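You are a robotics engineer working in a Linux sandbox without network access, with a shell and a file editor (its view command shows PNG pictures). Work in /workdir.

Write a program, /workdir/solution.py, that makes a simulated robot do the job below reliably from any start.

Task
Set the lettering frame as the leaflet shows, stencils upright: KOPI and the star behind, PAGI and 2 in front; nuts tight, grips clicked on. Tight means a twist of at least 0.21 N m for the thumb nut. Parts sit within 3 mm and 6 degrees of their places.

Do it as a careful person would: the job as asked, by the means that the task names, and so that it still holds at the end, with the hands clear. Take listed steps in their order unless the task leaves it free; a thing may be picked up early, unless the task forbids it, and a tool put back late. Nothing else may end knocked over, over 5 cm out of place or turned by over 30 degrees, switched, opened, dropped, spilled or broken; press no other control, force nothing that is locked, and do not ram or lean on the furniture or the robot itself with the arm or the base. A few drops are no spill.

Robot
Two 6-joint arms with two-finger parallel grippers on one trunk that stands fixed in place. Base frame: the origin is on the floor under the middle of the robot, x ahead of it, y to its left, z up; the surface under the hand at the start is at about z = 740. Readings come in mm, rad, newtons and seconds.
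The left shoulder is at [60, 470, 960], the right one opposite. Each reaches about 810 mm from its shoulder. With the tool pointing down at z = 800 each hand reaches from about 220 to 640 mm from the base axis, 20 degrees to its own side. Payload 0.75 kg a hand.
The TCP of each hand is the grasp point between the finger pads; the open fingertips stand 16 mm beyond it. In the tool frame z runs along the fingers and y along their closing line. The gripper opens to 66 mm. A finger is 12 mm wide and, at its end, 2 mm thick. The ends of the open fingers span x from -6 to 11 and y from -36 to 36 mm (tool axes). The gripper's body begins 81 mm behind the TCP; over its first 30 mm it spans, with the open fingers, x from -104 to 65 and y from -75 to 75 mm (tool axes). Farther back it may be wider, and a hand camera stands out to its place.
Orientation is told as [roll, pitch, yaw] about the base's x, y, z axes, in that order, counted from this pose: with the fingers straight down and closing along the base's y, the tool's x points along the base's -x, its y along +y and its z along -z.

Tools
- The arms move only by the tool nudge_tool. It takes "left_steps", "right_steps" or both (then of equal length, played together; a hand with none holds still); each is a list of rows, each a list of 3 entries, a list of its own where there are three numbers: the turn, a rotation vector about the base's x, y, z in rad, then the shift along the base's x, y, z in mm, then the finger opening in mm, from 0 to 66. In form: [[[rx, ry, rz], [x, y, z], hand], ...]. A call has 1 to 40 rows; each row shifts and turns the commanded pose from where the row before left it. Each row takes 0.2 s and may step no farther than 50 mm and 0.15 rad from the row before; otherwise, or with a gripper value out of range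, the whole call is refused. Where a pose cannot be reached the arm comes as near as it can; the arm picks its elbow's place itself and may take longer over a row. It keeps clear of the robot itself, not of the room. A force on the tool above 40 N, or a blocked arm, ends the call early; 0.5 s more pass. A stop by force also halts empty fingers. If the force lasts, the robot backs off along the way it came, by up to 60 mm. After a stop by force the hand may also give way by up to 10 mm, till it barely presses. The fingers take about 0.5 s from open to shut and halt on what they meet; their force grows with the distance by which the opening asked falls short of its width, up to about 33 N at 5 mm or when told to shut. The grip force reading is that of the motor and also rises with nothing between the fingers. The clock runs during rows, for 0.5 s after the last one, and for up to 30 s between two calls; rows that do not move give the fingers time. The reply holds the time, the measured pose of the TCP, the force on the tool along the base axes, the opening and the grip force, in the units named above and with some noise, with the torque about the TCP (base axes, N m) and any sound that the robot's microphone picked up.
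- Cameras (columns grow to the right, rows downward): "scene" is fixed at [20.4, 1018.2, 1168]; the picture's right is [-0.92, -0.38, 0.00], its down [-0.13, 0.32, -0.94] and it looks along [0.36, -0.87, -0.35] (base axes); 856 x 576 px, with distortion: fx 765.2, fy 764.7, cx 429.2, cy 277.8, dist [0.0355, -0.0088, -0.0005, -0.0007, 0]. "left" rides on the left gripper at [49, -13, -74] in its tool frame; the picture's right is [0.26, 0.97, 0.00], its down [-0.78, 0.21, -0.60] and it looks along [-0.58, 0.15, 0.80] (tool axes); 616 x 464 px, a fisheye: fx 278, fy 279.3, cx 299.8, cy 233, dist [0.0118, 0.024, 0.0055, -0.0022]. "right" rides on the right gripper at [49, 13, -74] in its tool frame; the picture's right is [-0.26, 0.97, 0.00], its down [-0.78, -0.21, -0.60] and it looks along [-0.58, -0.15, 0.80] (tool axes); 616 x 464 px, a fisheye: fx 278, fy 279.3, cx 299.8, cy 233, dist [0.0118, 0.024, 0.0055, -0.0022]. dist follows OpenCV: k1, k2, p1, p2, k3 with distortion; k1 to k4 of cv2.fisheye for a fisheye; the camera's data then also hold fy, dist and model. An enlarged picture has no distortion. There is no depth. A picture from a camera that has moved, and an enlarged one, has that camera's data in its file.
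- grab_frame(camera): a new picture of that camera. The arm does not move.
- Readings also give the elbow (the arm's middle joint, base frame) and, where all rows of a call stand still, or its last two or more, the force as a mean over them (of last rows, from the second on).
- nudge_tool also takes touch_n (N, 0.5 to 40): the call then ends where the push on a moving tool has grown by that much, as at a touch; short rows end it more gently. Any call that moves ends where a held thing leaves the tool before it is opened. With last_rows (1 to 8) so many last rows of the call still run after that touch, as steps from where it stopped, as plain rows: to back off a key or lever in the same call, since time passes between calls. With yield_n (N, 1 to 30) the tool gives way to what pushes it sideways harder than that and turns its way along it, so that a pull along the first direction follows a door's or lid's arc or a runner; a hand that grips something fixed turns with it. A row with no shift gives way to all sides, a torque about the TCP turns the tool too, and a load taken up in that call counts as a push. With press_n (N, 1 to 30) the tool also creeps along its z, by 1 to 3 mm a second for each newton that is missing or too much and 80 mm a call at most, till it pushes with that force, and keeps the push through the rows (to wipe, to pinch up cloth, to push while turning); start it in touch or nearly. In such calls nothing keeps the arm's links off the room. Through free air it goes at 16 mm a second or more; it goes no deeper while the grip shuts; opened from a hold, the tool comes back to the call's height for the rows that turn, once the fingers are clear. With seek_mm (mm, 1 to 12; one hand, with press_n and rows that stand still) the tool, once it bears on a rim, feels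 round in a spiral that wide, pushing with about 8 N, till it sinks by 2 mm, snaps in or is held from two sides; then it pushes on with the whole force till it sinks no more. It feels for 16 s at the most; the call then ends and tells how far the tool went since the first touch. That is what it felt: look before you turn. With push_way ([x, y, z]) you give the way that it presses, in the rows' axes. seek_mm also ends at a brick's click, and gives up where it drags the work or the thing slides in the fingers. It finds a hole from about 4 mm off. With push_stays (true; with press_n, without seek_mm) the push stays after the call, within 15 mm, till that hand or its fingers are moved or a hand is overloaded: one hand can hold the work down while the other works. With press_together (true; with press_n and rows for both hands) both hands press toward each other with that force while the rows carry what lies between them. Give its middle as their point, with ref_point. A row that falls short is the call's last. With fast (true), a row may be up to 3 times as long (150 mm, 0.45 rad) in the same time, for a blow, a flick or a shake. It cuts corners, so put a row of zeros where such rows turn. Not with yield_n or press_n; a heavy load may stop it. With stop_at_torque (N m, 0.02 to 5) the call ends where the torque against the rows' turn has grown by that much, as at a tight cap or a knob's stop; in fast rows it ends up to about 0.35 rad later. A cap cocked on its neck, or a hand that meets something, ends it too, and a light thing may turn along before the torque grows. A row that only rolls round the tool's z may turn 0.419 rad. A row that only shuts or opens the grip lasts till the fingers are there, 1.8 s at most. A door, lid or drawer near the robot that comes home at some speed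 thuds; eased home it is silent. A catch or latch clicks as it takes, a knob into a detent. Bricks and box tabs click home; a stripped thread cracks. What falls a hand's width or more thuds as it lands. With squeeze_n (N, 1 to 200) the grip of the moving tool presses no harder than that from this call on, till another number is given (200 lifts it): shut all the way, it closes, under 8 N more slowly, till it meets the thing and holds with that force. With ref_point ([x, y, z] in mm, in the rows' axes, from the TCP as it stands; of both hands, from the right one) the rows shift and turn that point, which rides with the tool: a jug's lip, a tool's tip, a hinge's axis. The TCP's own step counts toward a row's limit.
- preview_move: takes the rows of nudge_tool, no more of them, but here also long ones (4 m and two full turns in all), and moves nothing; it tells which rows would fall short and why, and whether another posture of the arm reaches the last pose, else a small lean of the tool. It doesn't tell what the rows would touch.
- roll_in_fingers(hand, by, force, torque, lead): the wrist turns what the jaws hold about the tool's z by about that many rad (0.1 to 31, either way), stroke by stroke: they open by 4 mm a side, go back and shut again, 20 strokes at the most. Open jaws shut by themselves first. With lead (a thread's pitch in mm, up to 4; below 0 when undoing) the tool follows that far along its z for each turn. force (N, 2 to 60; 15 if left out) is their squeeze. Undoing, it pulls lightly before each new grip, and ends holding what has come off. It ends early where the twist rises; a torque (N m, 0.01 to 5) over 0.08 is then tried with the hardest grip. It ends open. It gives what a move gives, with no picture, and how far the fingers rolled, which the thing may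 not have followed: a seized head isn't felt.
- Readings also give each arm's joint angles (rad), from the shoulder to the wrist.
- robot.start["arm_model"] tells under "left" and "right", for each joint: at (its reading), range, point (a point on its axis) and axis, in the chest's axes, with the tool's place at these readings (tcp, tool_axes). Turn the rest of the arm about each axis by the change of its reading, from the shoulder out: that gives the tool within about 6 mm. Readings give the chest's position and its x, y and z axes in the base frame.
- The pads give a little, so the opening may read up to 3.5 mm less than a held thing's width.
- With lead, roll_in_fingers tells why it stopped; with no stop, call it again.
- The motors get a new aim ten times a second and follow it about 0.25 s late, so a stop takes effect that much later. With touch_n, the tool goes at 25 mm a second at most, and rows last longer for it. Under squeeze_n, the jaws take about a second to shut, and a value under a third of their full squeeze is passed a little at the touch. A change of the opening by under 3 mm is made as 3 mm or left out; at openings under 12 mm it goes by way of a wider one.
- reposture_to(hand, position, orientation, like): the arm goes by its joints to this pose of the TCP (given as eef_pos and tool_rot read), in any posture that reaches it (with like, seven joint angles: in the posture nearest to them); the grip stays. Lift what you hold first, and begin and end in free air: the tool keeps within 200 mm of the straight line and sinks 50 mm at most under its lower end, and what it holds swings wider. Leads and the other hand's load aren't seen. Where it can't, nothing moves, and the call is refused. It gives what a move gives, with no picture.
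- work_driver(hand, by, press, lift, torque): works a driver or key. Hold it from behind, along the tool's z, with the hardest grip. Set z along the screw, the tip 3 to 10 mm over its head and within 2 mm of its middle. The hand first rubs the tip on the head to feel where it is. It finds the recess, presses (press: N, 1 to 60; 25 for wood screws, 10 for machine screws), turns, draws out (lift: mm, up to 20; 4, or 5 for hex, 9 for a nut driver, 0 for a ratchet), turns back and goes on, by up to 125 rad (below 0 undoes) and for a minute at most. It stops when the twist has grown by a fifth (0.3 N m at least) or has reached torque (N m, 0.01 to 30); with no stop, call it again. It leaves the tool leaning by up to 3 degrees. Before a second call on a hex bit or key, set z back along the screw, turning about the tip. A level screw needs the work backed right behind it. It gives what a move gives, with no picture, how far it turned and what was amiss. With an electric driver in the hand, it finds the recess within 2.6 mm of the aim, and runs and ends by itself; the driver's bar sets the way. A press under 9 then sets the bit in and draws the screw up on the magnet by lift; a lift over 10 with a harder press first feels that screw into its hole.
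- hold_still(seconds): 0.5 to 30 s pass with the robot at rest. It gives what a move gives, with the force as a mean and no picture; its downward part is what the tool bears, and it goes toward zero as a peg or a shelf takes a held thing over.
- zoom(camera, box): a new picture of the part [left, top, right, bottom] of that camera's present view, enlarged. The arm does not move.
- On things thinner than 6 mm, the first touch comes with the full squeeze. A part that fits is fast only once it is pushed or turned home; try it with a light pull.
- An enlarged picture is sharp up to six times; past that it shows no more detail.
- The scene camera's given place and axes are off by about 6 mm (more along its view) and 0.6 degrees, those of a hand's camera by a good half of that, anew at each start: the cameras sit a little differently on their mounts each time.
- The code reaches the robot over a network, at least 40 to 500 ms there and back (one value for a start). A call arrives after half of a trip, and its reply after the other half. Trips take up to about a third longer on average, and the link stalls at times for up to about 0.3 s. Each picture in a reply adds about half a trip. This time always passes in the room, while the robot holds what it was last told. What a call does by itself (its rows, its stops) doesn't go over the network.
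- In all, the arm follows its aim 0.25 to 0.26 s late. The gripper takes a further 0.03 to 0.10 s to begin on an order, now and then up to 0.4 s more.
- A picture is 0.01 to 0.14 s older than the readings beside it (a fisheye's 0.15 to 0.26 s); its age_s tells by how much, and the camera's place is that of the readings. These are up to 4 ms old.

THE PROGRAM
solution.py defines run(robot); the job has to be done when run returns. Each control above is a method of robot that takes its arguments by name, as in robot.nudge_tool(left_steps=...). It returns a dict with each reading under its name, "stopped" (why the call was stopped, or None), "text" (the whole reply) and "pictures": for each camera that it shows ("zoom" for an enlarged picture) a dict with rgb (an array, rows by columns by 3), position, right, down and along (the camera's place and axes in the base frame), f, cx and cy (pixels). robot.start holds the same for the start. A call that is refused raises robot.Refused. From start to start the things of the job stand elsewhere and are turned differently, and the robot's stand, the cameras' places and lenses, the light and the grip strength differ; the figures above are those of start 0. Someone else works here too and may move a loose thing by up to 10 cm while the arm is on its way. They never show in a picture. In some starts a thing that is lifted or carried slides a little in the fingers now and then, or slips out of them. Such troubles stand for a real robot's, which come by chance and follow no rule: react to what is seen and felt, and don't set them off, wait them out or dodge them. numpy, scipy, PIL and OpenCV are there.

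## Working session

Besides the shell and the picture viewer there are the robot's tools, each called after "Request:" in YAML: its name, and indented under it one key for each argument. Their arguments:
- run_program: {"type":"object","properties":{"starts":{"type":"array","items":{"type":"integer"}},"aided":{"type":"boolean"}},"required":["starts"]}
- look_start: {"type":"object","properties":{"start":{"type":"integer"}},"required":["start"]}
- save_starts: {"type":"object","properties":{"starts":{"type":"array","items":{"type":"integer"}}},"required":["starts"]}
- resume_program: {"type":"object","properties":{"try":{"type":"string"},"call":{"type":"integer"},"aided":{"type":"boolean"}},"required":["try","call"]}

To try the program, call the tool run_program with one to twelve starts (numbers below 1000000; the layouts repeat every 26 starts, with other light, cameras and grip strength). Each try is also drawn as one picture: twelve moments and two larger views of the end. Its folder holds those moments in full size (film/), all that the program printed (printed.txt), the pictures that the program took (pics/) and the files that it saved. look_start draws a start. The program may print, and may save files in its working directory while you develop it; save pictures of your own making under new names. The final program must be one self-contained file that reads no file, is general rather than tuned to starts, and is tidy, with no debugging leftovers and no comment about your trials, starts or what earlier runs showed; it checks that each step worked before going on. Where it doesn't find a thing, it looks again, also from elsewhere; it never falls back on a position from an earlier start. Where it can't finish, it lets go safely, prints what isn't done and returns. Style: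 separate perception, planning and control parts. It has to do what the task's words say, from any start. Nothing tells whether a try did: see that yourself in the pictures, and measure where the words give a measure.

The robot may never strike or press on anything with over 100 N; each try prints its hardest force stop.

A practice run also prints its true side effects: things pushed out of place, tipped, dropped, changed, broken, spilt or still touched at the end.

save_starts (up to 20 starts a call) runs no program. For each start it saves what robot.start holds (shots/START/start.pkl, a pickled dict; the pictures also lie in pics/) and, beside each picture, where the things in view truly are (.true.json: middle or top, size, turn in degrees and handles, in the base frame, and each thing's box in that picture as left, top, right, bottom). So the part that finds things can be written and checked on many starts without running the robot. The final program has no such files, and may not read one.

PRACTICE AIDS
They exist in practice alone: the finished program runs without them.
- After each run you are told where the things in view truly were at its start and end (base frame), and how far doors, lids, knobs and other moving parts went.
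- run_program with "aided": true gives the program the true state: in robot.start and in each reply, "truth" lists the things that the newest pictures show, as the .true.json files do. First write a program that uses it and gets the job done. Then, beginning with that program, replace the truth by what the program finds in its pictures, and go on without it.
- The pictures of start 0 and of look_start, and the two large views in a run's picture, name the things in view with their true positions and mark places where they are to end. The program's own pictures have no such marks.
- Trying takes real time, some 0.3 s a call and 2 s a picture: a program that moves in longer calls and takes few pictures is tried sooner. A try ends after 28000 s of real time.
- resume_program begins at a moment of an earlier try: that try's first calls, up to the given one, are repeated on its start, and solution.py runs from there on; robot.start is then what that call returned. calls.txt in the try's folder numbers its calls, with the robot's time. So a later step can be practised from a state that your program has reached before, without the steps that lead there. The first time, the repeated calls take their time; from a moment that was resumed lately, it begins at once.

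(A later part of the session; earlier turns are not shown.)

```bash
cd /workdir && sed -n '/DONE the front row/,$p' runs/035_start55/said.txt | sed 's/  */ /g' | cut -c1-140 | head -90
```

```text
DONE the front row
CHECKPOINT s4 t 505.9
pick plate [476.2 528.8 769.4] left 33 [ 0 -7 0] skew 0 cost 3.2 last True t 505.9
 seen 0.79 [-4.7 2.3 -3.4] view 72
 miss [-0.1 -1.1 -0. ] opening 32.6 grip force 33.7
 grip 0.82 [-3.5 -0.3 -0.7] [-0.1 0.8 -0.4] view 73 True 0.99 69 [-0.1 0.1 0.1]
 grip 0.8 [-1. 0.1 0. ] [0.1 0.1 0. ] view 74 True 0.95 38 [ 0. -0. -0.]
 hover [ 0.1 0.5 -2.1 0.1 0.2 0.2]
 down1 [ 2.2 -0.2 21. -0.4 -0.4 0.3] [-1. 1.9 14.4]
 grip 0.84 [-0.4 0.1 -0.1] [-0.1 0.1 -0.1] view 75 True 0.98 55 [ 0.1 -0. -0.1]
 grip 0.82 [-0.1 -0. 0. ] [ 0. -0. 0.] view 76 True 0.97 38 [ 0.1 0.1 -0. ]
 hover [ 0.3 0.5 1.1 0.2 0. -0.1]
 down1 [ 0.5 1.3 20.6 0. -0.3 -0.3] [-6.9 5.2 13.9]
 grip 0.8 [ 0.3 -0.1 -0.1] [0.2 0.5 0. ] view 77 True 0.95 56 [ 0.1 -0. -0.2]
 grip 0.82 [ 0.1 0. -0. ] [ 0. 0. -0.] view 78 True 0.9 35 [-0.1 -0. -0. ]
 hover [-0.5 0.7 -2.2 0.2 0.3 -0.1]
 down1 [ 1.2 0.3 20.8 -0.4 -0.4 0.1] [-0.4 0.5 15. ]
 grip 0.84 [-0.5 0.1 -0.1] [ 0.1 0.3 -0.1] view 79 True 0.98 42 [ 0.1 0. -0.2]
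 grip 0.84 [-0.1 0. 0. ] [0. 0. 0.] view 80 True 0.95 39 [-0.1 0. 0.2]
 hover [ 0.6 0.4 -0.1 -0. 0.1 0.1]
 down1 [ 1.4 0.1 20.7 -0.4 -0.6 0.3] [-6.1 3.1 14.8]
TROUBLE set_plate the plate does not go over the studs t 549.5
pick plate [477. 529.5 767.3] left 33 [0 6 0] skew 0 cost 3.2 last True t 560.3
 seen 0.75 [-3. 0.9 -1.6] view 82
 miss [-0.5 0.2 -0.8] opening 32.6 grip force 33.0
 grip 0.82 [-1.9 -0.4 -0.7] [-0.3 0. 0.1] view 83 True 0.79 49 [-0.3 0. 0.2]
 grip 0.8 [-1.1 0.2 0.5] [ 0.3 0. -0.1] view 84 True 0.76 32 [-0.3 -0.1 0.1]
 hover [ 0.1 0.3 1.9 0. -0.3 0. ]
 down1 [ 1.8 0.1 21.2 0.2 -0.4 -0. ] [-5.3 3.3 14.6]
 grip 0.81 [-0.2 0. 0. ] [-0.2 0.7 0. ] view 85 True 0.86 37 [ 0.1 -0.1 -0.2]
 grip 0.81 [-0.4 -0. 0. ] [0. 0.1 0. ] view 86 True 0.88 38 [-0. 0. 0.1]
 hover [-0.1 -0.3 0.4 0. -0. 0. ]
 down1 [ 0.7 -1. 21.1 -0.2 -0.5 0.2] [-2.1 0.3 10.7]
 grip 0.83 [0.4 0.1 0. ] [-0.2 0.5 0. ] view 87 True 0.95 41 [ 0. -0. -0.]
 grip 0.82 [-0. -0.1 -0.1] [0. 0. 0.] view 88 True 0.95 40 [-0.1 -0. 0.2]
 hover [-0.6 0.4 1.4 0.1 0. -0. ]
 down1 [ 1.4 -0.9 21.1 -0.2 -0.3 -0.3] [-2.4 1.2 11.1]
 grip 0.82 [-0.1 0. 0. ] [0. 0.4 0.1] view 89 True 0.95 58 [ 0.1 -0. 0.1]
 grip 0.83 [ 0. -0. -0.1] [ 0. 0. -0.] view 90 True 0.95 41 [-0. 0. 0.1]
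 hover [-0.2 0.4 -2. 0.3 0.2 -0.1]
 down1 [ 1.1 -0.5 21.1 -0.2 -0.4 -0.2] [ 1.1 -1.4 16.1]
TROUBLE set_plate the plate does not go over the studs t 598.3
 SURPRISE [ 3.6 1.6 3.5 -0.6 -0.4 0. ]
pick plate [474. 529.2 766.2] left 33 [0 4 0] skew 0 cost 3.2 last True t 609.6
 seen 0.76 [-3.1 0.3 -0.7] view 92
 miss [-0.1 0.4 0.2] opening 32.6 grip force 32.9
 grip 0.82 [-1.4 -0.4 -0.9] [-0. 0.1 0.5] view 93 True 0.86 57 [-0. 0.1 0.2]
 grip 0.81 [-1.2 0.2 0.3] [ 0.2 0.1 -0.2] view 94 True 0.93 38 [-0.1 -0. 0.1]
 hover [-0.4 0.7 -0.5 0. -0.1 0. ]
 down1 [ 1.4 -0.2 21.3 -0.1 -0.3 0. ] [-4.4 3.8 12.9]
 grip 0.8 [-0. -0.1 -0. ] [0.1 0.6 0. ] view 95 True 0.93 38 [ 0. -0. -0.]
 grip 0.82 [-0.2 0.1 0.1] [-0. -0. -0.1] view 96 True 0.95 41 [-0. -0. 0.1]
 hover [ 0.4 0.1 -0.2 -0.1 0.1 0.1]
 down1 [ 1.2 -0.3 21.1 -0.2 -0.3 0.3] [-2.1 1.1 15.2]
 grip 0.83 [-0. 0. 0.] [ 0.1 0.4 -0. ] view 97 True 0.98 43 [ 0.1 -0. -0.2]
 grip 0.84 [-0. -0. 0.] [-0. -0. 0.1] view 98 True 0.91 39 [0. 0. 0.1]
 hover [-0.1 0.3 0.4 0.1 -0.1 -0. ]
 down1 [ 0.3 0. 21.2 0. -0.2 -0.1] [-0.7 -0.9 16.3]
 grip 0.83 [ 0. 0. -0.1] [-0. 0.6 -0.1] view 99 True 0.93 41 [ 0.1 -0. -0.1]
 grip 0.85 [ 0.1 -0. -0.1] [0.1 0. 0. ] view 100 True 0.93 40 [0. 0. 0.1]
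 hover [ 0.7 0.6 -0.5 0.1 -0.1 0.1]
 down1 [-0.2 0.6 21.4 0. -0.3 0.2] [-1.1 0.2 15.5]
TROUBLE set_plate the plate does not go over the studs t 653.7
pick plate [467.7 528.4 765.6] left 33 [ 0 -8 0] skew 0 cost 3.2 last True t 702.2
 seen 0.83 [-0.9 0.2 -0.7] view 116
 miss [-0.3 0.6 1.7] opening 32.6 grip force 33.0
 grip 0.81 [-2. -0.3 -1.3] [0.3 0.5 0.2] view 117 True 0.85 60 [-0.3 -0.1 0.1]
 grip 0.84 [-0.8 0.1 -0.1] [ 0. 0.2 -0.1] view 118 True 1.0 40 [-0.1 -0. 0.2]
 hover [-0.5 0.8 -0.6 0.1 0.1 0. ]
 down1 [ 1.4 -0.3 21.4 -0.4 -0.5 0.1] [-1.5 2.7 8.5]
 grip 0.83 [-0.3 0. -0. ] [-0.2 0.2 -0.1] view 119 True 0.98 52 [ 0.1 -0. -0.2]
 grip 0.83 [-0.1 -0. -0.1] [-0. 0.1 -0. ] view 120 True 0.98 50 [-0.1 0. 0.2]
 hover [ 0. -0.5 0.7 -0.1 -0.1 -0.4]
 down1 [ 1.8 -1.4 21.2 -0.4 -0.6 -0.5] [-6.2 3.2 12.1]
 grip 0.82 [-0. -0.1 -0.1] [-0.4 0.4 0.1] view 121 True 0.97 56 [ 0.1 -0. -0.1]
 grip 0.83 [-0.1 0.1 0. ] [ 0.1 -0. 0. ] view 122 True 0.98 51 [ 0.1 0. -0.1]
 hover [-0.4 0. -1.4 -0. 0.1 -0.2]
 down1 [ 0.3 -0.2 21.1 -0.3 -0.2 -0.1] [-1.9 1. 12.5]
 grip 0.82 [ 0.2 -0.1 -0.2] [-0. 0.3 0. ] view 123 True 0.95 62 [ 0.1 -0. -0.1]
 grip 0.8 [-0.1 0.1 0.1] [ 0.1 -0. -0. ] view 124 True 0.95 38 [-0. 0. 0.1]
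 hover [-0.3 0.7 0.7 -0. 0.1 -0.1]
 down1 [ 2.1 -0.4 21.2 -0.3 -0.5 -0.2] [-1.9 2.2 13.2]
TROUBLE set_plate the plate does not go over the studs t 747.3
pick plate [469.7 530.1 766.2] left 33 [0 6 0] skew 0 cost 3.2 last True t 757.9
 seen 0.71 [-1.6 0.2 -0.9] view 126
 miss [-1.1 -0.3 -1.6] opening 32.6 grip force 32.7
 grip 0.86 [-1.9 -0.1 -0.6] [-0. 0.2 -0.1] view 127 True 0.86 37 [-0.1 0.1 0.1]
 grip 0.81 [-0.6 -0. 0.1] [-0. 0.1 -0. ] view 128 True 0.88 37 [-0.1 -0.1 -0. ]
 hover [ 0. -0.5 1.1 -0.2 0. 0.1]
 down1 [-0.9 0.1 21.3 0. -0.2 0.3] [-2.1 0.8 12.1]
```

```bash
cd /workdir && ls && wc -l src/*.py && cat src/j_job.py
```

```text
dev
pics
runs
shots
solution.py
src
start0
   204 src/a_geometry.py
   180 src/b_models.py
   267 src/c_track.py
   128 src/d_calibration.py
   347 src/d_find.py
   186 src/d_sight.py
    96 src/e_kinematics.py
   154 src/f_room.py
   312 src/g_plan.py
   237 src/h_arm.py
   227 src/i_work.py
   168 src/i_work2.py
   299 src/i_work3.py
   293 src/j_job.py
     7 src/z_dev.py
  3105 total


# =====================================================================================
# The job
# =====================================================================================

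TRIES = 7
MISHAPS = (Trouble, ArithmeticError, LookupError, ValueError, cv2.error)


class Job(Fitter):
    """The leaflet's steps. Each looks whether it has worked, and can be begun again after a trouble."""

    def __init__(self, robot):
        super().__init__(robot)
        self.studs = [Stud(x * STUD_X, y * STUD_Y) for x, y in ((1, -1), (-1, 1), (1, 1), (-1, -1))]

    def steps(self):
        return [("finding the frame and the parts", self.get_ready),
                ("bringing the frame within reach", self.pull_frame),
                ("the back row", functools.partial(self.set_row, ROW_X)),
                ("the front row", functools.partial(self.set_row, -ROW_X)),
                ("the clamp plate", functools.partial(self.attempt, self.set_plate)),
                ("the nuts", self.set_nuts),
                ("tightening the nuts", self.tighten_nuts),
                ("the grips", self.set_grips),
                ("putting the frame back", self.return_frame)]

    def attempt(self, step, *arguments):
        """Tries a step till it has worked, and looks again after each trouble."""
        self.shunned = []
        for number in range(TRIES):
            try:
                if number:
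                    self.recover()
                    self.inspect(pose((-40, 0, FRAME_TOP)), 210)
                if number == 3:
                    self.survey()
                return step(*arguments)
            except MISHAPS as mishap:
                say('TROUBLE',step.__name__,mishap if isinstance(mishap,Trouble) else 'BUG '+traceback.format_exc()[-900:],'t',self.link.readings['time']) #DEV
                if number >= (3 if isinstance(mishap, OutOfReach) else TRIES - 1):
                    raise

    def work_through(self, step):
        """Does one of the steps; where no hand reaches, the frame is brought nearer."""
        for _ in range(2):
            with contextlib.suppress(OutOfReach):
                return step()
            self.recover()
            self.pull_frame(25)
        return step()

    def is_filled(self, place):
        return any(np.array_equal(place, taken) for taken in self.scene.fitted.values())

    def leave(self):
        """Lets go of everything and takes the hands away."""
        with contextlib.suppress(Trouble):
            self.recover()
        for arm in self.arms.values():
            if arm.load:
                self.release(arm)
            for _ in range(2):
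                with contextlib.suppress(Trouble):
                    self.park(arm)

    def get_ready(self):
        self.find_frame()
        for shift in SURVEY_SHIFTS:
            if any(map(self.missing, STOCK)):
                self.attempt(self.survey, shift)
        self.scene.kept_free += [Body(SLATS, part.T) for part in self.scene.parts if part.shape is PLATE]

    # ----- The frame

    def clear_away(self, zone):
        """Moves one nut or grip out of a zone; False if none is left in it."""
        heights = height_map([zone])
        names = {part.name for part in self.scene.loose} | set(self.missing(NUT) + self.missing(KNOB))
        parts = [part for name in ("nut", "grip") if name in names for part in self.find(name)
                 if heights[map_cells(apply(part.T, PART_SKINS[part.shape]))].max() > TABLE_Z]
        if not parts:
            return False
        part = max(parts, key=lambda part: part.at[1])
        with self.scene.without(part):
            planner = Planner(part, Room(self.scene, zone, Body(STENCILS_PLACE, zone.T)), self.reaches)
        goals = planner.stores(zone.T)
        if not goals:
            raise Trouble("there is no room on the board")
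        self.lay(self.bring([part], goals))
        return True

    def slide_frame(self, goal, slack=12):
        """Takes the frame by its front rail and slides it to within so much of this pose."""
        for _ in range(3):
            frame = self.scene.frame.T
            if norm(gap(frame, goal)[:3]) < slack and norm(gap(frame, goal)[3:]) < slack / 2 * DEG:
                return
            tools = rail_tools(frame, PLATE_Z + 2.5 if self.scene.clamped else LEDGE + 3.5)
            arm, _ = self.reach_for(tools, 41, goal @ inverse(frame))
            arm.fingers(0)
            if not 21 < arm.opening < 34:
                raise Trouble("the fingers did not close on the rail")
            grip = inverse(self.scene.frame.T) @ arm.tool
            arm.drag(goal @ grip)
            self.put_frame(arm.tool @ inverse(grip))
            arm.fingers(39)
            self.move(arm, [moved(arm.tool, 35 * Z)], speed=20)
            self.inspect(pose((-40, 0, FRAME_TOP)), 190)
            say('  frame',gap(self.scene.frame.T,goal)*[1,1,1,57,57,57]) #DEV
        raise Trouble("the frame does not follow the hand")

    def pull_frame(self, more=0):
        """Brings the frame within easy reach, and at least so much nearer than it has been."""
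        self.pull = max(needed_pull(self.origin, self.reaches), min(self.pull + more, LONGEST_PULL))
        if self.pull:
            for _ in range(10):
                if not self.attempt(self.clear_away, swept_zone(self.origin, self.pull)):
                    break
            self.attempt(self.slide_frame, self.workplace)

    def return_frame(self):
        """Slides the frame back to where it stood, or nearly, if it is far from there."""
        away = gap(self.scene.frame.T, self.origin)[:3]
        if norm(away) > 35:
            self.attempt(self.slide_frame, moved(self.origin, 12 * unit(away)), 24)

    # ----- Stencils and plate

    def seen_miss(self, part, place):
        """Looks at a part that has been put at a place on the frame; returns how far from there it is."""
        self.calibration.loosen_frame()
        places = [place] + [inverse(self.scene.frame.T) @ part.T] * (norm(self.miss(part, place)[:3]) > 2)
        for closer_look in (False, True):
            views = self.inspect(place, 130 + part.shape.radius / 2) if closer_look else [self.picture(self.busy)]
            if views and views[0].placed and self.refit(part, views, False, list(map(self.on_frame, places))):
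                self.check_sign(part, views[0])
                miss = self.miss(part, place)
                say('  seated',part.name,round(part.merit,2),miss[:3],miss[3:]/DEG,'slide',self.calibration.state[SLIDE]*[1,1,57.3],'view',len(VLOG)-1) #DEV
                return miss
        self.lose(part)
        raise Trouble("the part is not where it was put")

    def set_stencil(self, sign, pocket):
        """Puts a stencil into a pocket, unless one is there; one that rides on the pocket's rim is picked up again."""
        def is_in(part, slack=1.0):
            miss = self.miss(part, pocket) / slack
            return norm(miss[:2]) < 2.5 and miss[2] < 1.6 and norm(miss[3:]) < 2.5 * DEG

        parts = self.find(sign)
        stencil = next((part for part in parts if is_in(part, 2)), None)
        if stencil:
            self.seen_miss(stencil, pocket)
        if not stencil or not is_in(stencil):
            hop = self.bring(parts, [(moved(self.on_frame(pocket), Z * rise), cost)
                                     for rise, cost in ((2, 0), (5, 0.5), (8, 1.3))])
            stencil, place = hop.part, pose((*pocket[:2, 3], hop.rest[2, 3] - BOARD_Z))
            self.place(self.arms[hop.side], lambda: self.on_frame(place))
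            stencil.T = self.on_frame(pocket)
            self.seen_miss(stencil, pocket)
        if not is_in(stencil):
            raise Trouble("the stencil has not sunk into its pocket")
        self.scene.fitted[stencil] = pocket

    def set_row(self, x):
        """Fills a row from the pocket that is hardest to reach on; one that can't be filled yet waits for the others."""
        todo = [(sign, pose((x, (2 - k) * PITCH, LEDGE + 8))) for k, sign in enumerate(ROWS[x])]
        todo = [(sign, pocket) for sign, pocket in todo if not self.is_filled(pocket)]
        todo.sort(key=lambda item: -min(norm(self.on_frame(item[1])[:3, 3] - arm.chain.shoulder) for arm in self.arms.values()))
        failures = 0
        while todo:
            try:
                self.attempt(self.set_stencil, *todo[0])
                todo, failures = todo[1:], 0
            except Trouble:
                todo, failures = todo[1:] + todo[:1], failures + 1
                if failures >= len(todo):
                    raise
                self.recover()

    def lower_plate(self, arm, seat):
        """Brings the plate in the hand over the studs, and down onto the stencils."""
        above = STUD_TOP + 5 - PLATE_Z

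        def tool(height):
            return moved(self.on_frame(seat) @ arm.grip, height * Z)

        self.travel(arm, tool(above + 14), headroom=10)
        for _ in range(4):
            self.check_grip(arm)
            self.steady(arm, tool(above + 6), 1.0, 2.5, 0.5 * DEG)
            self.check_grip(arm)
            self.steady(arm, tool(above + 4), 0.8, 2.0, 0.4 * DEG)
            say('  hover',gap(arm.tool,tool(above+4))*[1,1,1,57,57,57]) #DEV
            self.move(arm, [tool(above - 9)], speed=3, free=False)
            say('  down1',gap(arm.tool,tool(0))*[1,1,1,57,57,57],arm.force) #DEV
            if gap(arm.tool, tool(above))[2] < -4:
                arm.follow([tool(-4)], speed=4, free=False)
                say('  down2',gap(arm.tool,tool(0))*[1,1,1,57,57,57],arm.force) #DEV
                return
            self.move(arm, [tool(above + 10)], speed=8)
            self.calibration.loosen_frame()
        raise Trouble("the plate does not go over the studs")

    def set_plate(self):
        def is_on():
            miss = self.miss(plate, seat)
            return norm(miss[:2]) < 4 and miss[2] < 3 and tilt_of(plate.T) < 2 * DEG and abs(wrap(miss[5], np.pi)) < 2 * DEG

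        plate, seat = self.find("plate")[0], pose((0, 0, PLATE_Z))
        if not is_on():
            hop = self.bring([plate], [(self.on_frame(seat), 0)])
            arm = self.arms[hop.side]
            arm.lag.forget(3, 0.005)
            self.lower_plate(arm, seat if hop.rest[0, 0] > 0 else seat @ flat_pose(0, 0, 0, np.pi))
            self.release(arm, 50)
            arm.lag.forget(3, 0.005)
        miss = self.seen_miss(plate, seat)
        if not is_on():
            raise Trouble("the plate has not sunk onto the stencils")
        self.scene.fitted[plate] = moved(seat, np.r_[miss[:2], 0, 0, 0, miss[5]])

    # ----- Nuts and grips

    def set_nut(self, stud):
        """Puts a nut on a stud, unless one is there, and runs it down to the plate."""
        if stud.nut and not self.check_nut(stud) and not stud.engaged:
            self.lose(stud.nut)
            stud.clear()
        if not stud.nut:
            hop = self.bring(self.find("nut"), [(self.on_frame(stud.place(NUT_START + 5)), 0)], (0, -FLAT))
            stud.yaw = yaw_of(inverse(self.scene.frame.T) @ hop.rest)
            self.start_nut(self.arms[hop.side], stud)
        if not any(self.run_down(stud, NUT_Z + 0.2) for _ in range(3)):
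            if not stud.engaged:
                del self.scene.fitted[stud.nut]
                stud.clear()
            raise Trouble("the nut does not run down")

    def set_nuts(self):
        for stud in self.studs:
            self.attempt(self.set_nut, stud)

    def tighten_nuts(self):
        """Goes round crosswise till the nuts stay as they are, since each that bites may ease the others."""
        for number in range(6):
            angles = [self.attempt(self.tighten, stud) for stud in self.studs]
            if all(stud.tight for stud in self.studs) and number and max(angles[1:]) < 20 * DEG:
                return
        if not all(stud.tight for stud in self.studs):
            raise Trouble("a nut does not get tight")

    def set_grip(self, seat, snaps):
        """Puts a grip on its pin, unless one is there, and presses till more than so many snaps have been heard."""
        def is_on(part):
            miss = self.miss(part, seat)
            return norm(miss[:2]) < 7 and miss[2] < 9 and tilt_of(part.T) < 12 * DEG

        knobs = self.find("grip")
        knob = next(filter(is_on, knobs), None)
        if not knob:
            hop = self.bring(knobs, [(self.on_frame(seat), 0)])
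            knob = hop.part
            self.put_on_pin(self.arms[hop.side], pose(seat[:3, 3], (inverse(self.scene.frame.T) @ hop.rest)[:3, :3]))
        for force in (28, 33, None):
            if self.link.snaps > snaps:
                break
            miss = self.seen_miss(knob, seat)
            if not is_on(knob) or not force and miss[2] > 1.2:
                raise Trouble("the grip does not click on")
            if force:
                self.push_home(knob, force)
        self.scene.fitted[knob], knob.T = seat, self.on_frame(seat)

    def set_grips(self):
        for seat in (pose((0, y, KNOB_Z)) for y in (PIN_Y, -PIN_Y)):
            if not self.is_filled(seat):
                self.attempt(self.set_grip, seat, self.link.snaps)


def run(robot):
    job = Job(robot)
    steps = job.steps()
    try:
        while steps:
            job.work_through(steps[0][1])
            del steps[0]
        print("The lettering frame is set.")
    except MISHAPS as mishap:
        print(f"Stopped: {mishap}. Not done: {', '.join(name for name, _ in steps)}.")
    finally:
        job.leave()
```

```bash
cd /workdir && cat src/i_work2.py
```

```text
# =====================================================================================
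# Control: picking and placing
# =====================================================================================

class Handler(Observer):
    """Moves parts from place to place."""

    def __init__(self, robot):
        super().__init__(robot)
        self.shunned = []        # the hops whose picks have failed in the present step

    def move(self, arm, tools, **options):
        if arm.follow(tools, **options):
            raise Trouble("the hand was stopped")

    def steady(self, arm, tool, *tolerances):
        if arm.settle(tool, *tolerances):
            raise Trouble("the hand was stopped")

    def plan(self, parts, goals, turns=(0,)):
        """The first hop of the cheapest way for one of the parts to a goal. One that lies on the frame comes first."""
        astray = [part for part in parts if (np.abs(self.miss(part, np.eye(4))[:2]) < (95, 190)).all()]
        for spots in (24, 90):
            hops = []
            for part in sorted(astray or parts, key=lambda part: norm(part.at - goals[0][0][:3, 3])):
                with self.scene.without(part):
                    hop = Planner(part, Room(self.scene), self.reaches).plan(goals, turns, self.shunned, spots)
                if hop:
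                    hops.append(hop)
                    if hop.cost < HOP_COST + 1.5:
                        break
            if hops:
                return min(hops, key=lambda hop: hop.cost)
        raise OutOfReach("no grip reaches")

    def confirm(self, part, view):
        """Fits a part that is about to be picked up to a close view."""
        before=part.T.copy() #DEV
        seen = self.refit(part, [view])
        say('  seen',round(part.merit,2),gap(part.T,before)[:3],'view',len(VLOG)-1) #DEV
        if not seen:
            self.lose(part)
            raise Trouble("the part is not where it was")
        self.check_sign(part, view)

    def check_sign(self, part, view):
        reading = part.shape is STENCIL and other_reading(part, view)
        if reading:
            for other in self.scene.loose:
                if other.name == reading[0] != part.name:
                    self.lose(other)
            part.name, part.T = reading[0], part.T @ flat_pose(0, 0, 0, reading[1])
            raise Trouble("the stencil was misread")

    def pick(self, hop):
        arm, part, skew = self.arms[hop.side], hop.part, flat_pose(0, 0, 0, hop.skew)
        opening = min(hop.width + SKEW_ROOM * abs(hop.skew) + FINGER_ROOM + 5, OPEN)
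        part.T = hop.pick @ inverse(skew @ hop.grip)
        way_up = unit(Z - hop.pick[2, 1] * hop.pick[:3, 1])
        say('pick',part.name,part.at,hop.side,hop.width,angs(hop.pick),'skew',round(hop.skew/DEG),'cost',round(hop.cost,1),'last',hop.last,'t',self.link.readings['time']) #DEV
        self.travel(arm, moved(hop.pick, 36 * way_up), opening)
        self.confirm(part, self.picture(arm))
        tool = part.T @ skew @ hop.grip
        self.steady(arm, moved(tool, 16 * way_up), 2.0, 5.0, 2 * DEG)
        self.steady(arm, tool, 1.3, 1.7, 1.5 * DEG)
        miss=gap(arm.tool,tool) #DEV
        arm.fingers(0)
        say('  miss',miss[:3],'opening',arm.opening,'grip force',self.link.readings[arm.side+'_finger_force']) #DEV
        if not -4.5 < arm.opening - hop.width < 3:
            arm.fingers(opening)
            arm.follow([moved(tool, 36 * way_up)])
            self.lose(part)
            raise Trouble("the fingers did not close on the part")
        arm.load, arm.width, arm.source = part, hop.width, arm.tool
        arm.grip = centred(inverse(part.T @ skew) @ arm.tool, hop.grip)
        self.scene.parts.remove(part)
        self.move(arm, [moved(tool, 25 * Z)], speed=20)

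    def check_grip(self, arm):
        """Looks at how the part sits in the fingers, and at the frame."""
        view = self.picture(arm)
        if view.contrary:
            raise Trouble("the frame is not where it was")
        before=arm.grip #DEV
        arm.grip, merit = self.sight.fit_grip(view, arm.load, arm.grip)
        d=gap(inverse(arm.grip),inverse(before));say('  grip',round(merit,2),d[:3],d[3:]/DEG,'view',len(VLOG)-1,view.placed,round(view.share,2),view.count,view.step[:3]) #DEV

    def release(self, arm, rise=35):
        part = arm.load
        part.T, arm.load = arm.tool @ inverse(arm.grip), None
        self.scene.parts.append(part)
        arm.fingers(min(arm.width + FINGER_ROOM - 1, OPEN))
        arm.follow([moved(arm.tool, rise * Z)], speed=20)

    def place(self, arm, target):
        """Sets the part down at the pose that the function target gives; where it is shoved aside, the hand steers back."""
        part = arm.load
        self.travel(arm, moved(target() @ arm.grip, 22 * Z))
        self.check_grip(arm)
        tool, aside = target() @ arm.grip, np.zeros(3)
        self.steady(arm, moved(tool, 9 * Z), 0.8, 3.0, 1.0 * DEG)
        hover=gap(arm.tool,moved(tool, 9 * Z)) #DEV
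        for _ in range(4):
            self.move(arm, [moved(tool, aside)], speed=4, free=False)
            miss = gap(arm.tool, tool)[:3]
            say('  place',target()[:3,3],angs(arm.tool),'hover miss',hover[:3],'end miss',miss,arm.force) #DEV
            if miss[2] < 1.2 or norm(miss[:2]) < 0.5:
                break
            aside[:2] -= miss[:2]
        self.release(arm)
        part.T = target()

    def lay(self, hop):
        """Ends a hop on the board, and looks how the part lies there; one that leans a little rights itself."""
        arm, part = self.arms[hop.side], hop.part
        self.place(arm, lambda: hop.rest)
        if tilt_of(part.T) < 25 * DEG:
            part.T = pose((*part.at[:2], hop.ground - part.shape.corners[:, 2].min()), levelled(part.T)[:3, :3])
        views = [self.picture(arm)]
        if not any(self.refit(part, views, firm) for firm in (True, False)):
            self.lose(part)
            raise Trouble("the part did not stay where it was put")
        say('  lies',round(hop.part.merit,2),gap(hop.part.T,hop.rest)[:3]) #DEV

    def bring(self, parts, goals, turns=(0,)):
        """Moves one of the parts on till a hand holds it in a grip that reaches a goal; returns that last hop."""
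        for _ in range(5):
            hop = self.plan(parts, goals, turns)
            self.shunned.append(hop)
            self.pick(hop)
            self.shunned.pop()
            if hop.last:
                return hop
            self.lay(hop)
            parts = [hop.part]
        raise Trouble("the part got no nearer to its place")

    def reach_for(self, tools, opening, onward=np.eye(4)):
        """Takes a hand to the easiest of these poses at the frame; returns the arm and its pose."""
        choice = easiest(self.reaches, Room(self.scene), tools, opening, onward)
        if choice is None:
            raise OutOfReach("no hand reaches there")
        arm, place = self.arms[choice[0]], inverse(self.scene.frame.T) @ choice[1]
        self.travel(arm, moved(choice[1], 30 * Z), max(opening, NUT_OPENING))
        if self.picture(arm).contrary:
            raise Trouble("the frame is not where it was")
        arm.fingers(opening)
        self.steady(arm, moved(self.on_frame(place), 15 * Z), 1.5, 4.0, 2 * DEG)
        self.steady(arm, self.on_frame(place), 1.3, 1.7, 1.5 * DEG)
        return arm, self.on_frame(place)

    def recover(self):
        """Brings the hands back to a known state after a trouble: empty and off the bench."""
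        for arm in self.arms.values():
            if arm.load and arm.opening < arm.width - 8:
                arm.load.T = arm.tool @ inverse(arm.grip)
                self.lose(arm.load)
                arm.load = None
            elif not arm.load and arm.asked == 0 and arm.opening > 8:
                arm.fingers(min(arm.opening + FINGER_ROOM + 2, OPEN))
            if arm.tool[2, 3] < BOARD_Z + 70:
                arm.follow([moved(arm.tool, 20 * Z)], speed=10)
            if arm.load:
                self.travel(arm, moved(arm.source, 20 * Z))
                arm.follow([moved(arm.source, Z)], speed=6, free=False)
                self.release(arm)
```

```bash
cd /workdir && cat src/i_work3.py
```

```text
# =====================================================================================
# Control: nuts and grips
# =====================================================================================

TIGHT, TWIST = 0.21, 0.32            # N m: the twist that is asked of a nut, and the twist that it is given


class Stud:
    """A stud of the frame, and what is known of the nut on it."""

    def __init__(self, x, y):
        self.x, self.y = x, y
        self.clear()

    def clear(self):
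        self.nut, self.engaged, self.tight = None, False, False
        self.height, self.yaw = NUT_START, 0.0
        self.felt = np.zeros(3)      # where the hand feels the stud, from where the camera sees it
        self.unseen = 0              # strokes since the camera last saw the nut
        self.free_runs = []          # the fingers' opening and the twist's reading while the nut ran freely

    def place(self, height=None):
        return flat_pose(self.x, self.y, self.height if height is None else height, self.yaw)

    def wind(self, angle):
        self.yaw -= angle
        self.height -= LEAD * angle / (2 * np.pi)


class Fitter(Handler):
    """Puts parts over the frame's studs and pins, turns them and presses them home."""

    def __init__(self, robot):
        super().__init__(robot)
        self.pull = 0            # how far toward the robot the frame is to stand during the work

    @property
    def workplace(self):
        return self.origin @ pose((-self.pull, 0, 0))

    @staticmethod
    def give(arm, force):
        """About how far the hand has to aim below what it touches to press with this force."""
        return force * (norm((arm.tool[:3, 3] - arm.chain.shoulder)[:2]) / 600) ** 2

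    def sight_post(self, arm, rims, place):
        """Looks closely at the part in the hand and at the stud or pin that is to take it.

        Returns the tool's pose at which the part's bore meets the post's tip, and the way in which the camera saw that.
        """
        def foot():
            return apply(self.scene.frame.T, (*place[:2, 3], 0))

        def meeting():
            part = self.on_frame(place)
            return moved(part @ arm.grip, foot() + top - apply(part, Z * arm.load.shape.corners[:, 2].min()))

        top, mount = Z * rims[0][1], self.calibration.mount(arm.side)
        self.travel(arm, sighting_pose(self.reach(arm), moved(meeting(), 20 * Z), mount, arm.load.shape, arm.grip, foot() + top))
        view = self.picture(arm)
        if view.contrary:
            raise Trouble("the frame is not where it was")
        held = apply(arm.tool @ inverse(arm.grip), 1.1 * arm.load.shape.corners)
        close = self.close_up(arm, view, np.r_[held, foot() + top + 10 * np.array([X, Y, -X, -Y])])
        before=arm.grip #DEV
        arm.grip, merit = self.sight.fit_grip(close, arm.load, arm.grip)
        d=gap(inverse(arm.grip),inverse(before));say('  grip',round(merit,2),d[:3],d[3:]/DEG,'view',len(VLOG)-1,view.placed,round(view.share,2),view.count) #DEV
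        if merit < 0.3:
            raise Trouble("the part does not sit in the fingers as it was taken")
        shift = self.sight.fit_post(close, rims, foot())
        shift = np.zeros(3) if shift is None else shift + gap(arm.tool, view.T @ inverse(view.mount))[:3]
        return moved(meeting(), shift), unit(foot() + top - view.at)

    def feel_for_stud(self, arm, stud):
        """Taps the nut in the hand on a stud till its bore drops over the tip; returns the tool's pose there.

        The first tap lands beside the bore and tells the tip's height. Each miss makes its surroundings less likely.
        """
        level, ray = self.sight_post(arm, STUD_RIMS, stud.place())
        mouth = apply(inverse(arm.grip), Z * NUT.corners[:, 2].min())
        tip, grid = apply(level, mouth), level_grid((-5, 5), (-5, 5), 0, 0.25)
        aim, drift, tops = 5.5 * unit(level[:3, 1] * (1, 1, 0)), np.zeros(3), []
        for _ in range(12):
            self.steady(arm, moved(level, aim - drift + 9 * Z), 0.6, 4.0)
            over = apply(arm.tool, mouth) - tip
            self.move(arm, [moved(level, aim - drift - (4 + self.give(arm, 5)) * Z)], speed=5, free=False)
            landed = apply(arm.tool, mouth) - tip
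            say('  tap',aim[:2],over,landed,arm.force) #DEV
            if tops and landed[2] < np.median(tops) - 2.2:
                return moved(level, landed)
            if not tops:
                likely = np.exp(-0.5 * ((grid - ray * np.clip(landed[2], -2, 2) / ray[2])[..., :2] ** 2).sum(-1) / 1.2 ** 2)
                likely += 0.02
            likely *= 1 - 0.9 * ramp(np.linalg.norm((grid - landed)[..., :2], axis=-1), 1.8, 0.8)
            tops.append(landed[2])
            drift += ((landed - over) * (1, 1, 0) - drift) / (len(tops) + 0.5)
            aim = grid[np.unravel_index(ndimage.gaussian_filter(likely, 4).argmax(), likely.shape)]
        raise Trouble("the nut does not go over its stud")

    def start_nut(self, arm, stud):
        """Sets the nut in the hand on the stud's tip and turns it into the thread."""
        tool = self.feel_for_stud(arm, stud)
        middle = (tool @ inverse(arm.grip))[:3, 3]
        arm.follow([swung(tool, middle, -Z * angle) for angle in np.linspace(0, FLAT, 6)], speed=25, free=False, push=3.5)
        say('  nut turned',gap(arm.tool@inverse(arm.grip),pose(middle))[:3],arm.force,'felt',middle - self.on_frame(stud.place(NUT_START))[:3, 3]) #DEV
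        stud.nut = arm.load
        self.book(arm, stud, FLAT)
        self.release(arm)

    def check_nut(self, stud):
        """Looks whether the nut is about as far down as its turns tell; False if it is not seen on its stud."""
        for distance in (120, 165):
            views = self.inspect(stud.place(), distance)
            probes = [Body(NUT, self.on_frame(stud.place(height) @ flat_pose(0, 0, 0, yaw)))
                      for height in (stud.height, stud.height + 3.5, NUT_START) for yaw in (0, FLAT / 2)]
            with self.scene.without(stud.nut):
                merits = [refit(probe, views, self.scene, spread(2, (2 * DEG, 2 * DEG, 8 * DEG))) for probe in probes]
            miss = self.miss(probes[np.argmax(merits)], stud.place())
            say('  nut seen',np.array(merits)*100,miss*[1,1,1,57,57,57],'view',len(VLOG)-1,'slide',self.calibration.state[SLIDE]*[1,1,57]) #DEV
            if max(merits) > 0.5 and norm(miss[:2]) < 5:
                if miss[2] > 3.5 and not stud.tight:
                    stud.height = min(stud.height + miss[2], NUT_START)
                    self.scene.fitted[stud.nut] = stud.place()
                stud.engaged |= stud.height < NUT_START - 3.5
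                return True
        return False

    def swing_for(self, stud):
        with self.scene.without(stud.nut):
            swing = plan_swing(self.on_frame(stud.place(NUT_Z))[:3, 3], self.reaches, Room(self.scene))
        if swing is None:
            raise OutOfReach("no hand can turn the nut")
        say('swing',swing.side,round(swing.tilt/DEG),round(swing.span/DEG)) #DEV
        return self.arms[swing.side], swing

    def middle(self, stud):
        return self.on_frame(stud.place())[:3, 3] + stud.felt

    def arc(self, stud, swing, start, end):
        return [swing.tool(self.middle(stud), angle) for angle in np.linspace(start, end, int(abs(end - start) / 0.14) + 2)]

    def sight_nut(self, arm, stud):
        """Looks where a nut is, and how it is turned, from the open hand over it."""
        self.calibration.loosen_frame(2.5, 1.2 * DEG)
        before, view = self.middle(stud), self.picture(arm)
        if view.contrary:
            raise Trouble("the frame is not where it was")
        nut = self.on_frame(stud.place())
        probes = [Body(NUT, pose(nut[:3, 3] if view.placed else before, nut[:3, :3] @ turn(Z * yaw))) for yaw in (0, FLAT / 2)]
        with self.scene.without(stud.nut):
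            merits = [refit(probe, [view], self.scene, spread((4, 4, 0.7), np.array([1, 1, 10]) * DEG), starts=2)
                      for probe in probes]
        miss = gap(probes[np.argmax(merits)].T, nut)
        if max(merits) > 0.55:
            stud.felt = (miss + gap(arm.tool, view.T @ inverse(view.mount)))[:3] * (1, 1, 0)
            stud.yaw += wrap(miss[5], FLAT)
        elif view.placed:
            stud.felt = np.zeros(3)
        stud.unseen = 0
        say('  sighted',np.array(merits)*100,miss*[1,1,1,57,57,57],'change',self.middle(stud)-before,'view',len(VLOG)-1,view.placed,'slide',self.calibration.state[SLIDE]*[1,1,57]) #DEV

    def open_on_nut(self, arm, stud, swing):
        """Brings the open fingers to a nut's flats near the start of the swing; returns how far into the swing that is."""
        def first():
            return wrap(swing.first - yaw_of(self.on_frame(stud.place())) - FLAT / 2 + 0.1, FLAT) + FLAT / 2 - 0.1

        def tool(rise=0):
            return swing.tool(self.middle(stud) + rise * Z, first())

        if norm(apply(arm.tool, PAD) - self.middle(stud)) > 14:
            stud.felt = np.zeros(3)
            self.travel(arm, tool(20), NUT_OPENING)
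            self.sight_nut(arm, stud)
            self.steady(arm, tool(16), 2.0, 5.0, 3 * DEG)
        else:
            self.move(arm, self.arc(stud, swing, wrap(swing.first - tool_angles(arm.tool)[0] - np.pi / 2) + np.pi / 2, first()))
            if stud.unseen >= 4:
                self.sight_nut(arm, stud)
        self.steady(arm, tool(), 1.2, 1.5, 1.5 * DEG)
        return first()

    def grasp_nut(self, arm, stud, swing):
        """Shuts the fingers on a nut's flats; if the strokes have worked the frame away, drags it back by the nut first."""
        for may_drag in (True, False):
            first = self.open_on_nut(arm, stud, swing)
            arm.fingers(0)
            if not 24 < arm.opening < 32:
                raise Trouble("the fingers did not close on the nut")
            start, way = arm.tool, ((self.workplace @ stud.place())[:3, 3] - self.middle(stud)) * (1, 1, 0)
            if not may_drag or stud.unseen or norm(way) < 12:
                stud.unseen += 1
                return first
            arm.drag(moved(start, way))
            self.put_frame(dragged(self.scene.frame.T, self.middle(stud), gap(arm.tool, start)[:3] * (1, 1, 0)))
            stud.unseen = 4
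            arm.fingers(NUT_OPENING)

    def turn_nut(self, arm, stud, swing, start, end, **options):
        """Turns the hand with the nut, bearing down so that the frame stays; returns the angle and why it stopped."""
        before = tool_angles(arm.tool)[0]
        stopped = arm.follow(self.arc(stud, swing, start, end), free=False, push=3, **options)
        if arm.opening < 20:
            raise Trouble("the nut has left the fingers")
        return wrap(before - tool_angles(arm.tool)[0] - np.pi / 2) + np.pi / 2, stopped

    def book(self, arm, stud, angle):
        """Notes the turn of a nut that lies flat in the fingers, and has gone about this far."""
        stud.wind(angle + wrap(yaw_of(self.on_frame(stud.place())) - tool_angles(arm.tool)[0] - angle, FLAT))
        self.scene.fitted[stud.nut] = stud.place()

    def run_down(self, stud, height):
        """Turns a nut down to this height, or till it bears; True if it is then about on the plate."""
        arm, swing = self.swing_for(stud)
        stopped = None
        while stud.height > height + 0.05 and not stopped:
            first = self.grasp_nut(arm, stud, swing)
            before, centre = arm.tool, self.middle(stud)
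            last = min(swing.span, first + (stud.height - height) / LEAD * 2 * np.pi)
            angle, stopped = self.turn_nut(arm, stud, swing, first, last, speed=30, stop_at_torque=0.3)
            self.book(arm, stud, angle)
            if not stopped:
                stud.free_runs.append((arm.opening, arm.moment[2]))
                stud.felt[:2] += np.clip(axis_shift(before, arm.tool, centre), -2, 2)
            say('  stroke %3.0f %3.0f w%.1f h%.2f'%(first/DEG,angle/DEG,arm.opening,stud.height),'miss',gap(arm.tool,self.arc(stud,swing,last,last)[0])[:3],'felt',stud.felt[:2],'F',arm.force,'Mz %.2f'%arm.moment[2],'t',self.link.readings['time']) #DEV
            arm.fingers(NUT_OPENING)
        self.move(arm, [moved(arm.tool, 25 * Z)])
        self.check_nut(stud)
        return stud.height < height + (3 if stopped else 0.3)

    def bear_on(self, arm, stud, swing):
        """One stroke in small steps, till the twist is there or the hold gives; returns the twist and if it gave."""
        width, idle = np.median(stud.free_runs or [(27, 0.08)], axis=0)
        angle, step, most, square = self.grasp_nut(arm, stud, swing), 4 * DEG, 0.0, False
        spot, gave = apply(arm.tool, PAD), False
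        stud.unseen += 3
        while angle < swing.span and most < TWIST and not gave:
            turned, stopped = self.turn_nut(arm, stud, swing, angle, angle + step, speed=15)
            angle += step
            twist = arm.moment[2] - np.clip(idle, 0.04, 0.1)
            if twist > TIGHT:
                twist = arm.resting_twist() - np.clip(idle, 0.04, 0.1)
            most = max(most, twist)
            if arm.opening < width + 0.6:
                self.book(arm, stud, turned * square)
                square = True
            gave = bool(stopped) or square and arm.opening > width + 0.8 or norm((apply(arm.tool, PAD) - spot)[:2]) > 7
            step = 14 * DEG if twist < 0.12 and arm.opening < width + 0.3 else 4 * DEG
            say('   %3.0f h%.2f tw %.2f w%.1f'%(angle/DEG,stud.height,twist,arm.opening),apply(arm.tool,PAD)-spot,'gave'*int(gave)) #DEV
        arm.fingers(NUT_OPENING)
        return most, gave

    def tighten(self, stud):
        """Gives a nut its twist; returns how far it went."""
        arm, swing = self.swing_for(stud)
        top, best, slips = stud.height, 0.0, 0
        while best < TWIST and slips < 4 and stud.height > top - 1.5:
            twist, gave = self.bear_on(arm, stud, swing)
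            best, slips = max(best, twist), slips + (gave or twist > TIGHT)
            if gave and best < TWIST:
                self.move(arm, [moved(arm.tool, 25 * Z)])
                self.inspect(stud.place())
        angle, stud.tight = (top - stud.height) / LEAD * 2 * np.pi, best > TIGHT + 0.03
        say('  TIGHTENED %.2f by %.0f slips %d'%(best,angle/DEG,slips),'t',self.link.readings['time']) #DEV
        if arm.tool[2, 3] < BOARD_Z + stud.height + 25:
            self.move(arm, [moved(arm.tool, 25 * Z)])
            self.check_nut(stud)
        return angle

    def put_on_pin(self, arm, seat):
        """Sets the grip in the hand over its pin and presses it as hard as the fingers hold.

        A miss may swivel it between the pads, so each try begins with a new look.
        """
        snaps = self.link.snaps
        for aside in (0 * X, 0 * X, 1.5 * X, -1.5 * X, 1.5 * Y, -1.5 * Y):
            level = moved(self.sight_post(arm, PIN_RIMS, seat)[0], aside)
            self.steady(arm, moved(level, 7 * Z), 0.6, 3.0)
            over=gap(arm.tool,level)[:3] #DEV
            stopped = arm.follow([moved(level, -3 * Z)], speed=4, free=False)
            mid=gap(arm.tool,level)[:3] #DEV
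            stopped = stopped or arm.follow([moved(level, -4.5 * Z)], free=False, push=4)
            say('  pin',aside[:2],over,mid,gap(arm.tool,level)[:3],arm.force) #DEV
            if self.link.snaps == snaps and not stopped and gap(arm.tool, level)[2] < -2:
                arm.press(self.on_frame(seat)[:3, 3], 22, (self.on_frame(seat) @ arm.grip)[2, 3] - 3)
            if self.link.snaps > snaps or gap(arm.tool, level)[2] < -5:
                self.release(arm)
                return
            self.move(arm, [moved(arm.tool, 15 * Z)], speed=8)
            self.calibration.loosen_frame()
        raise Trouble("the grip does not go over its pin")

    def push_home(self, knob, force):
        """Presses on the top of a grip with the shut fingers."""
        top = apply(knob.T, Z * KNOB.corners[:, 2].max())
        arm, tool = self.reach_for(poking_tools(top + 3 * Z), 0)
        arm.press(top, force, tool[2, 3] - 12)
        self.move(arm, [moved(tool, 25 * Z)])
```

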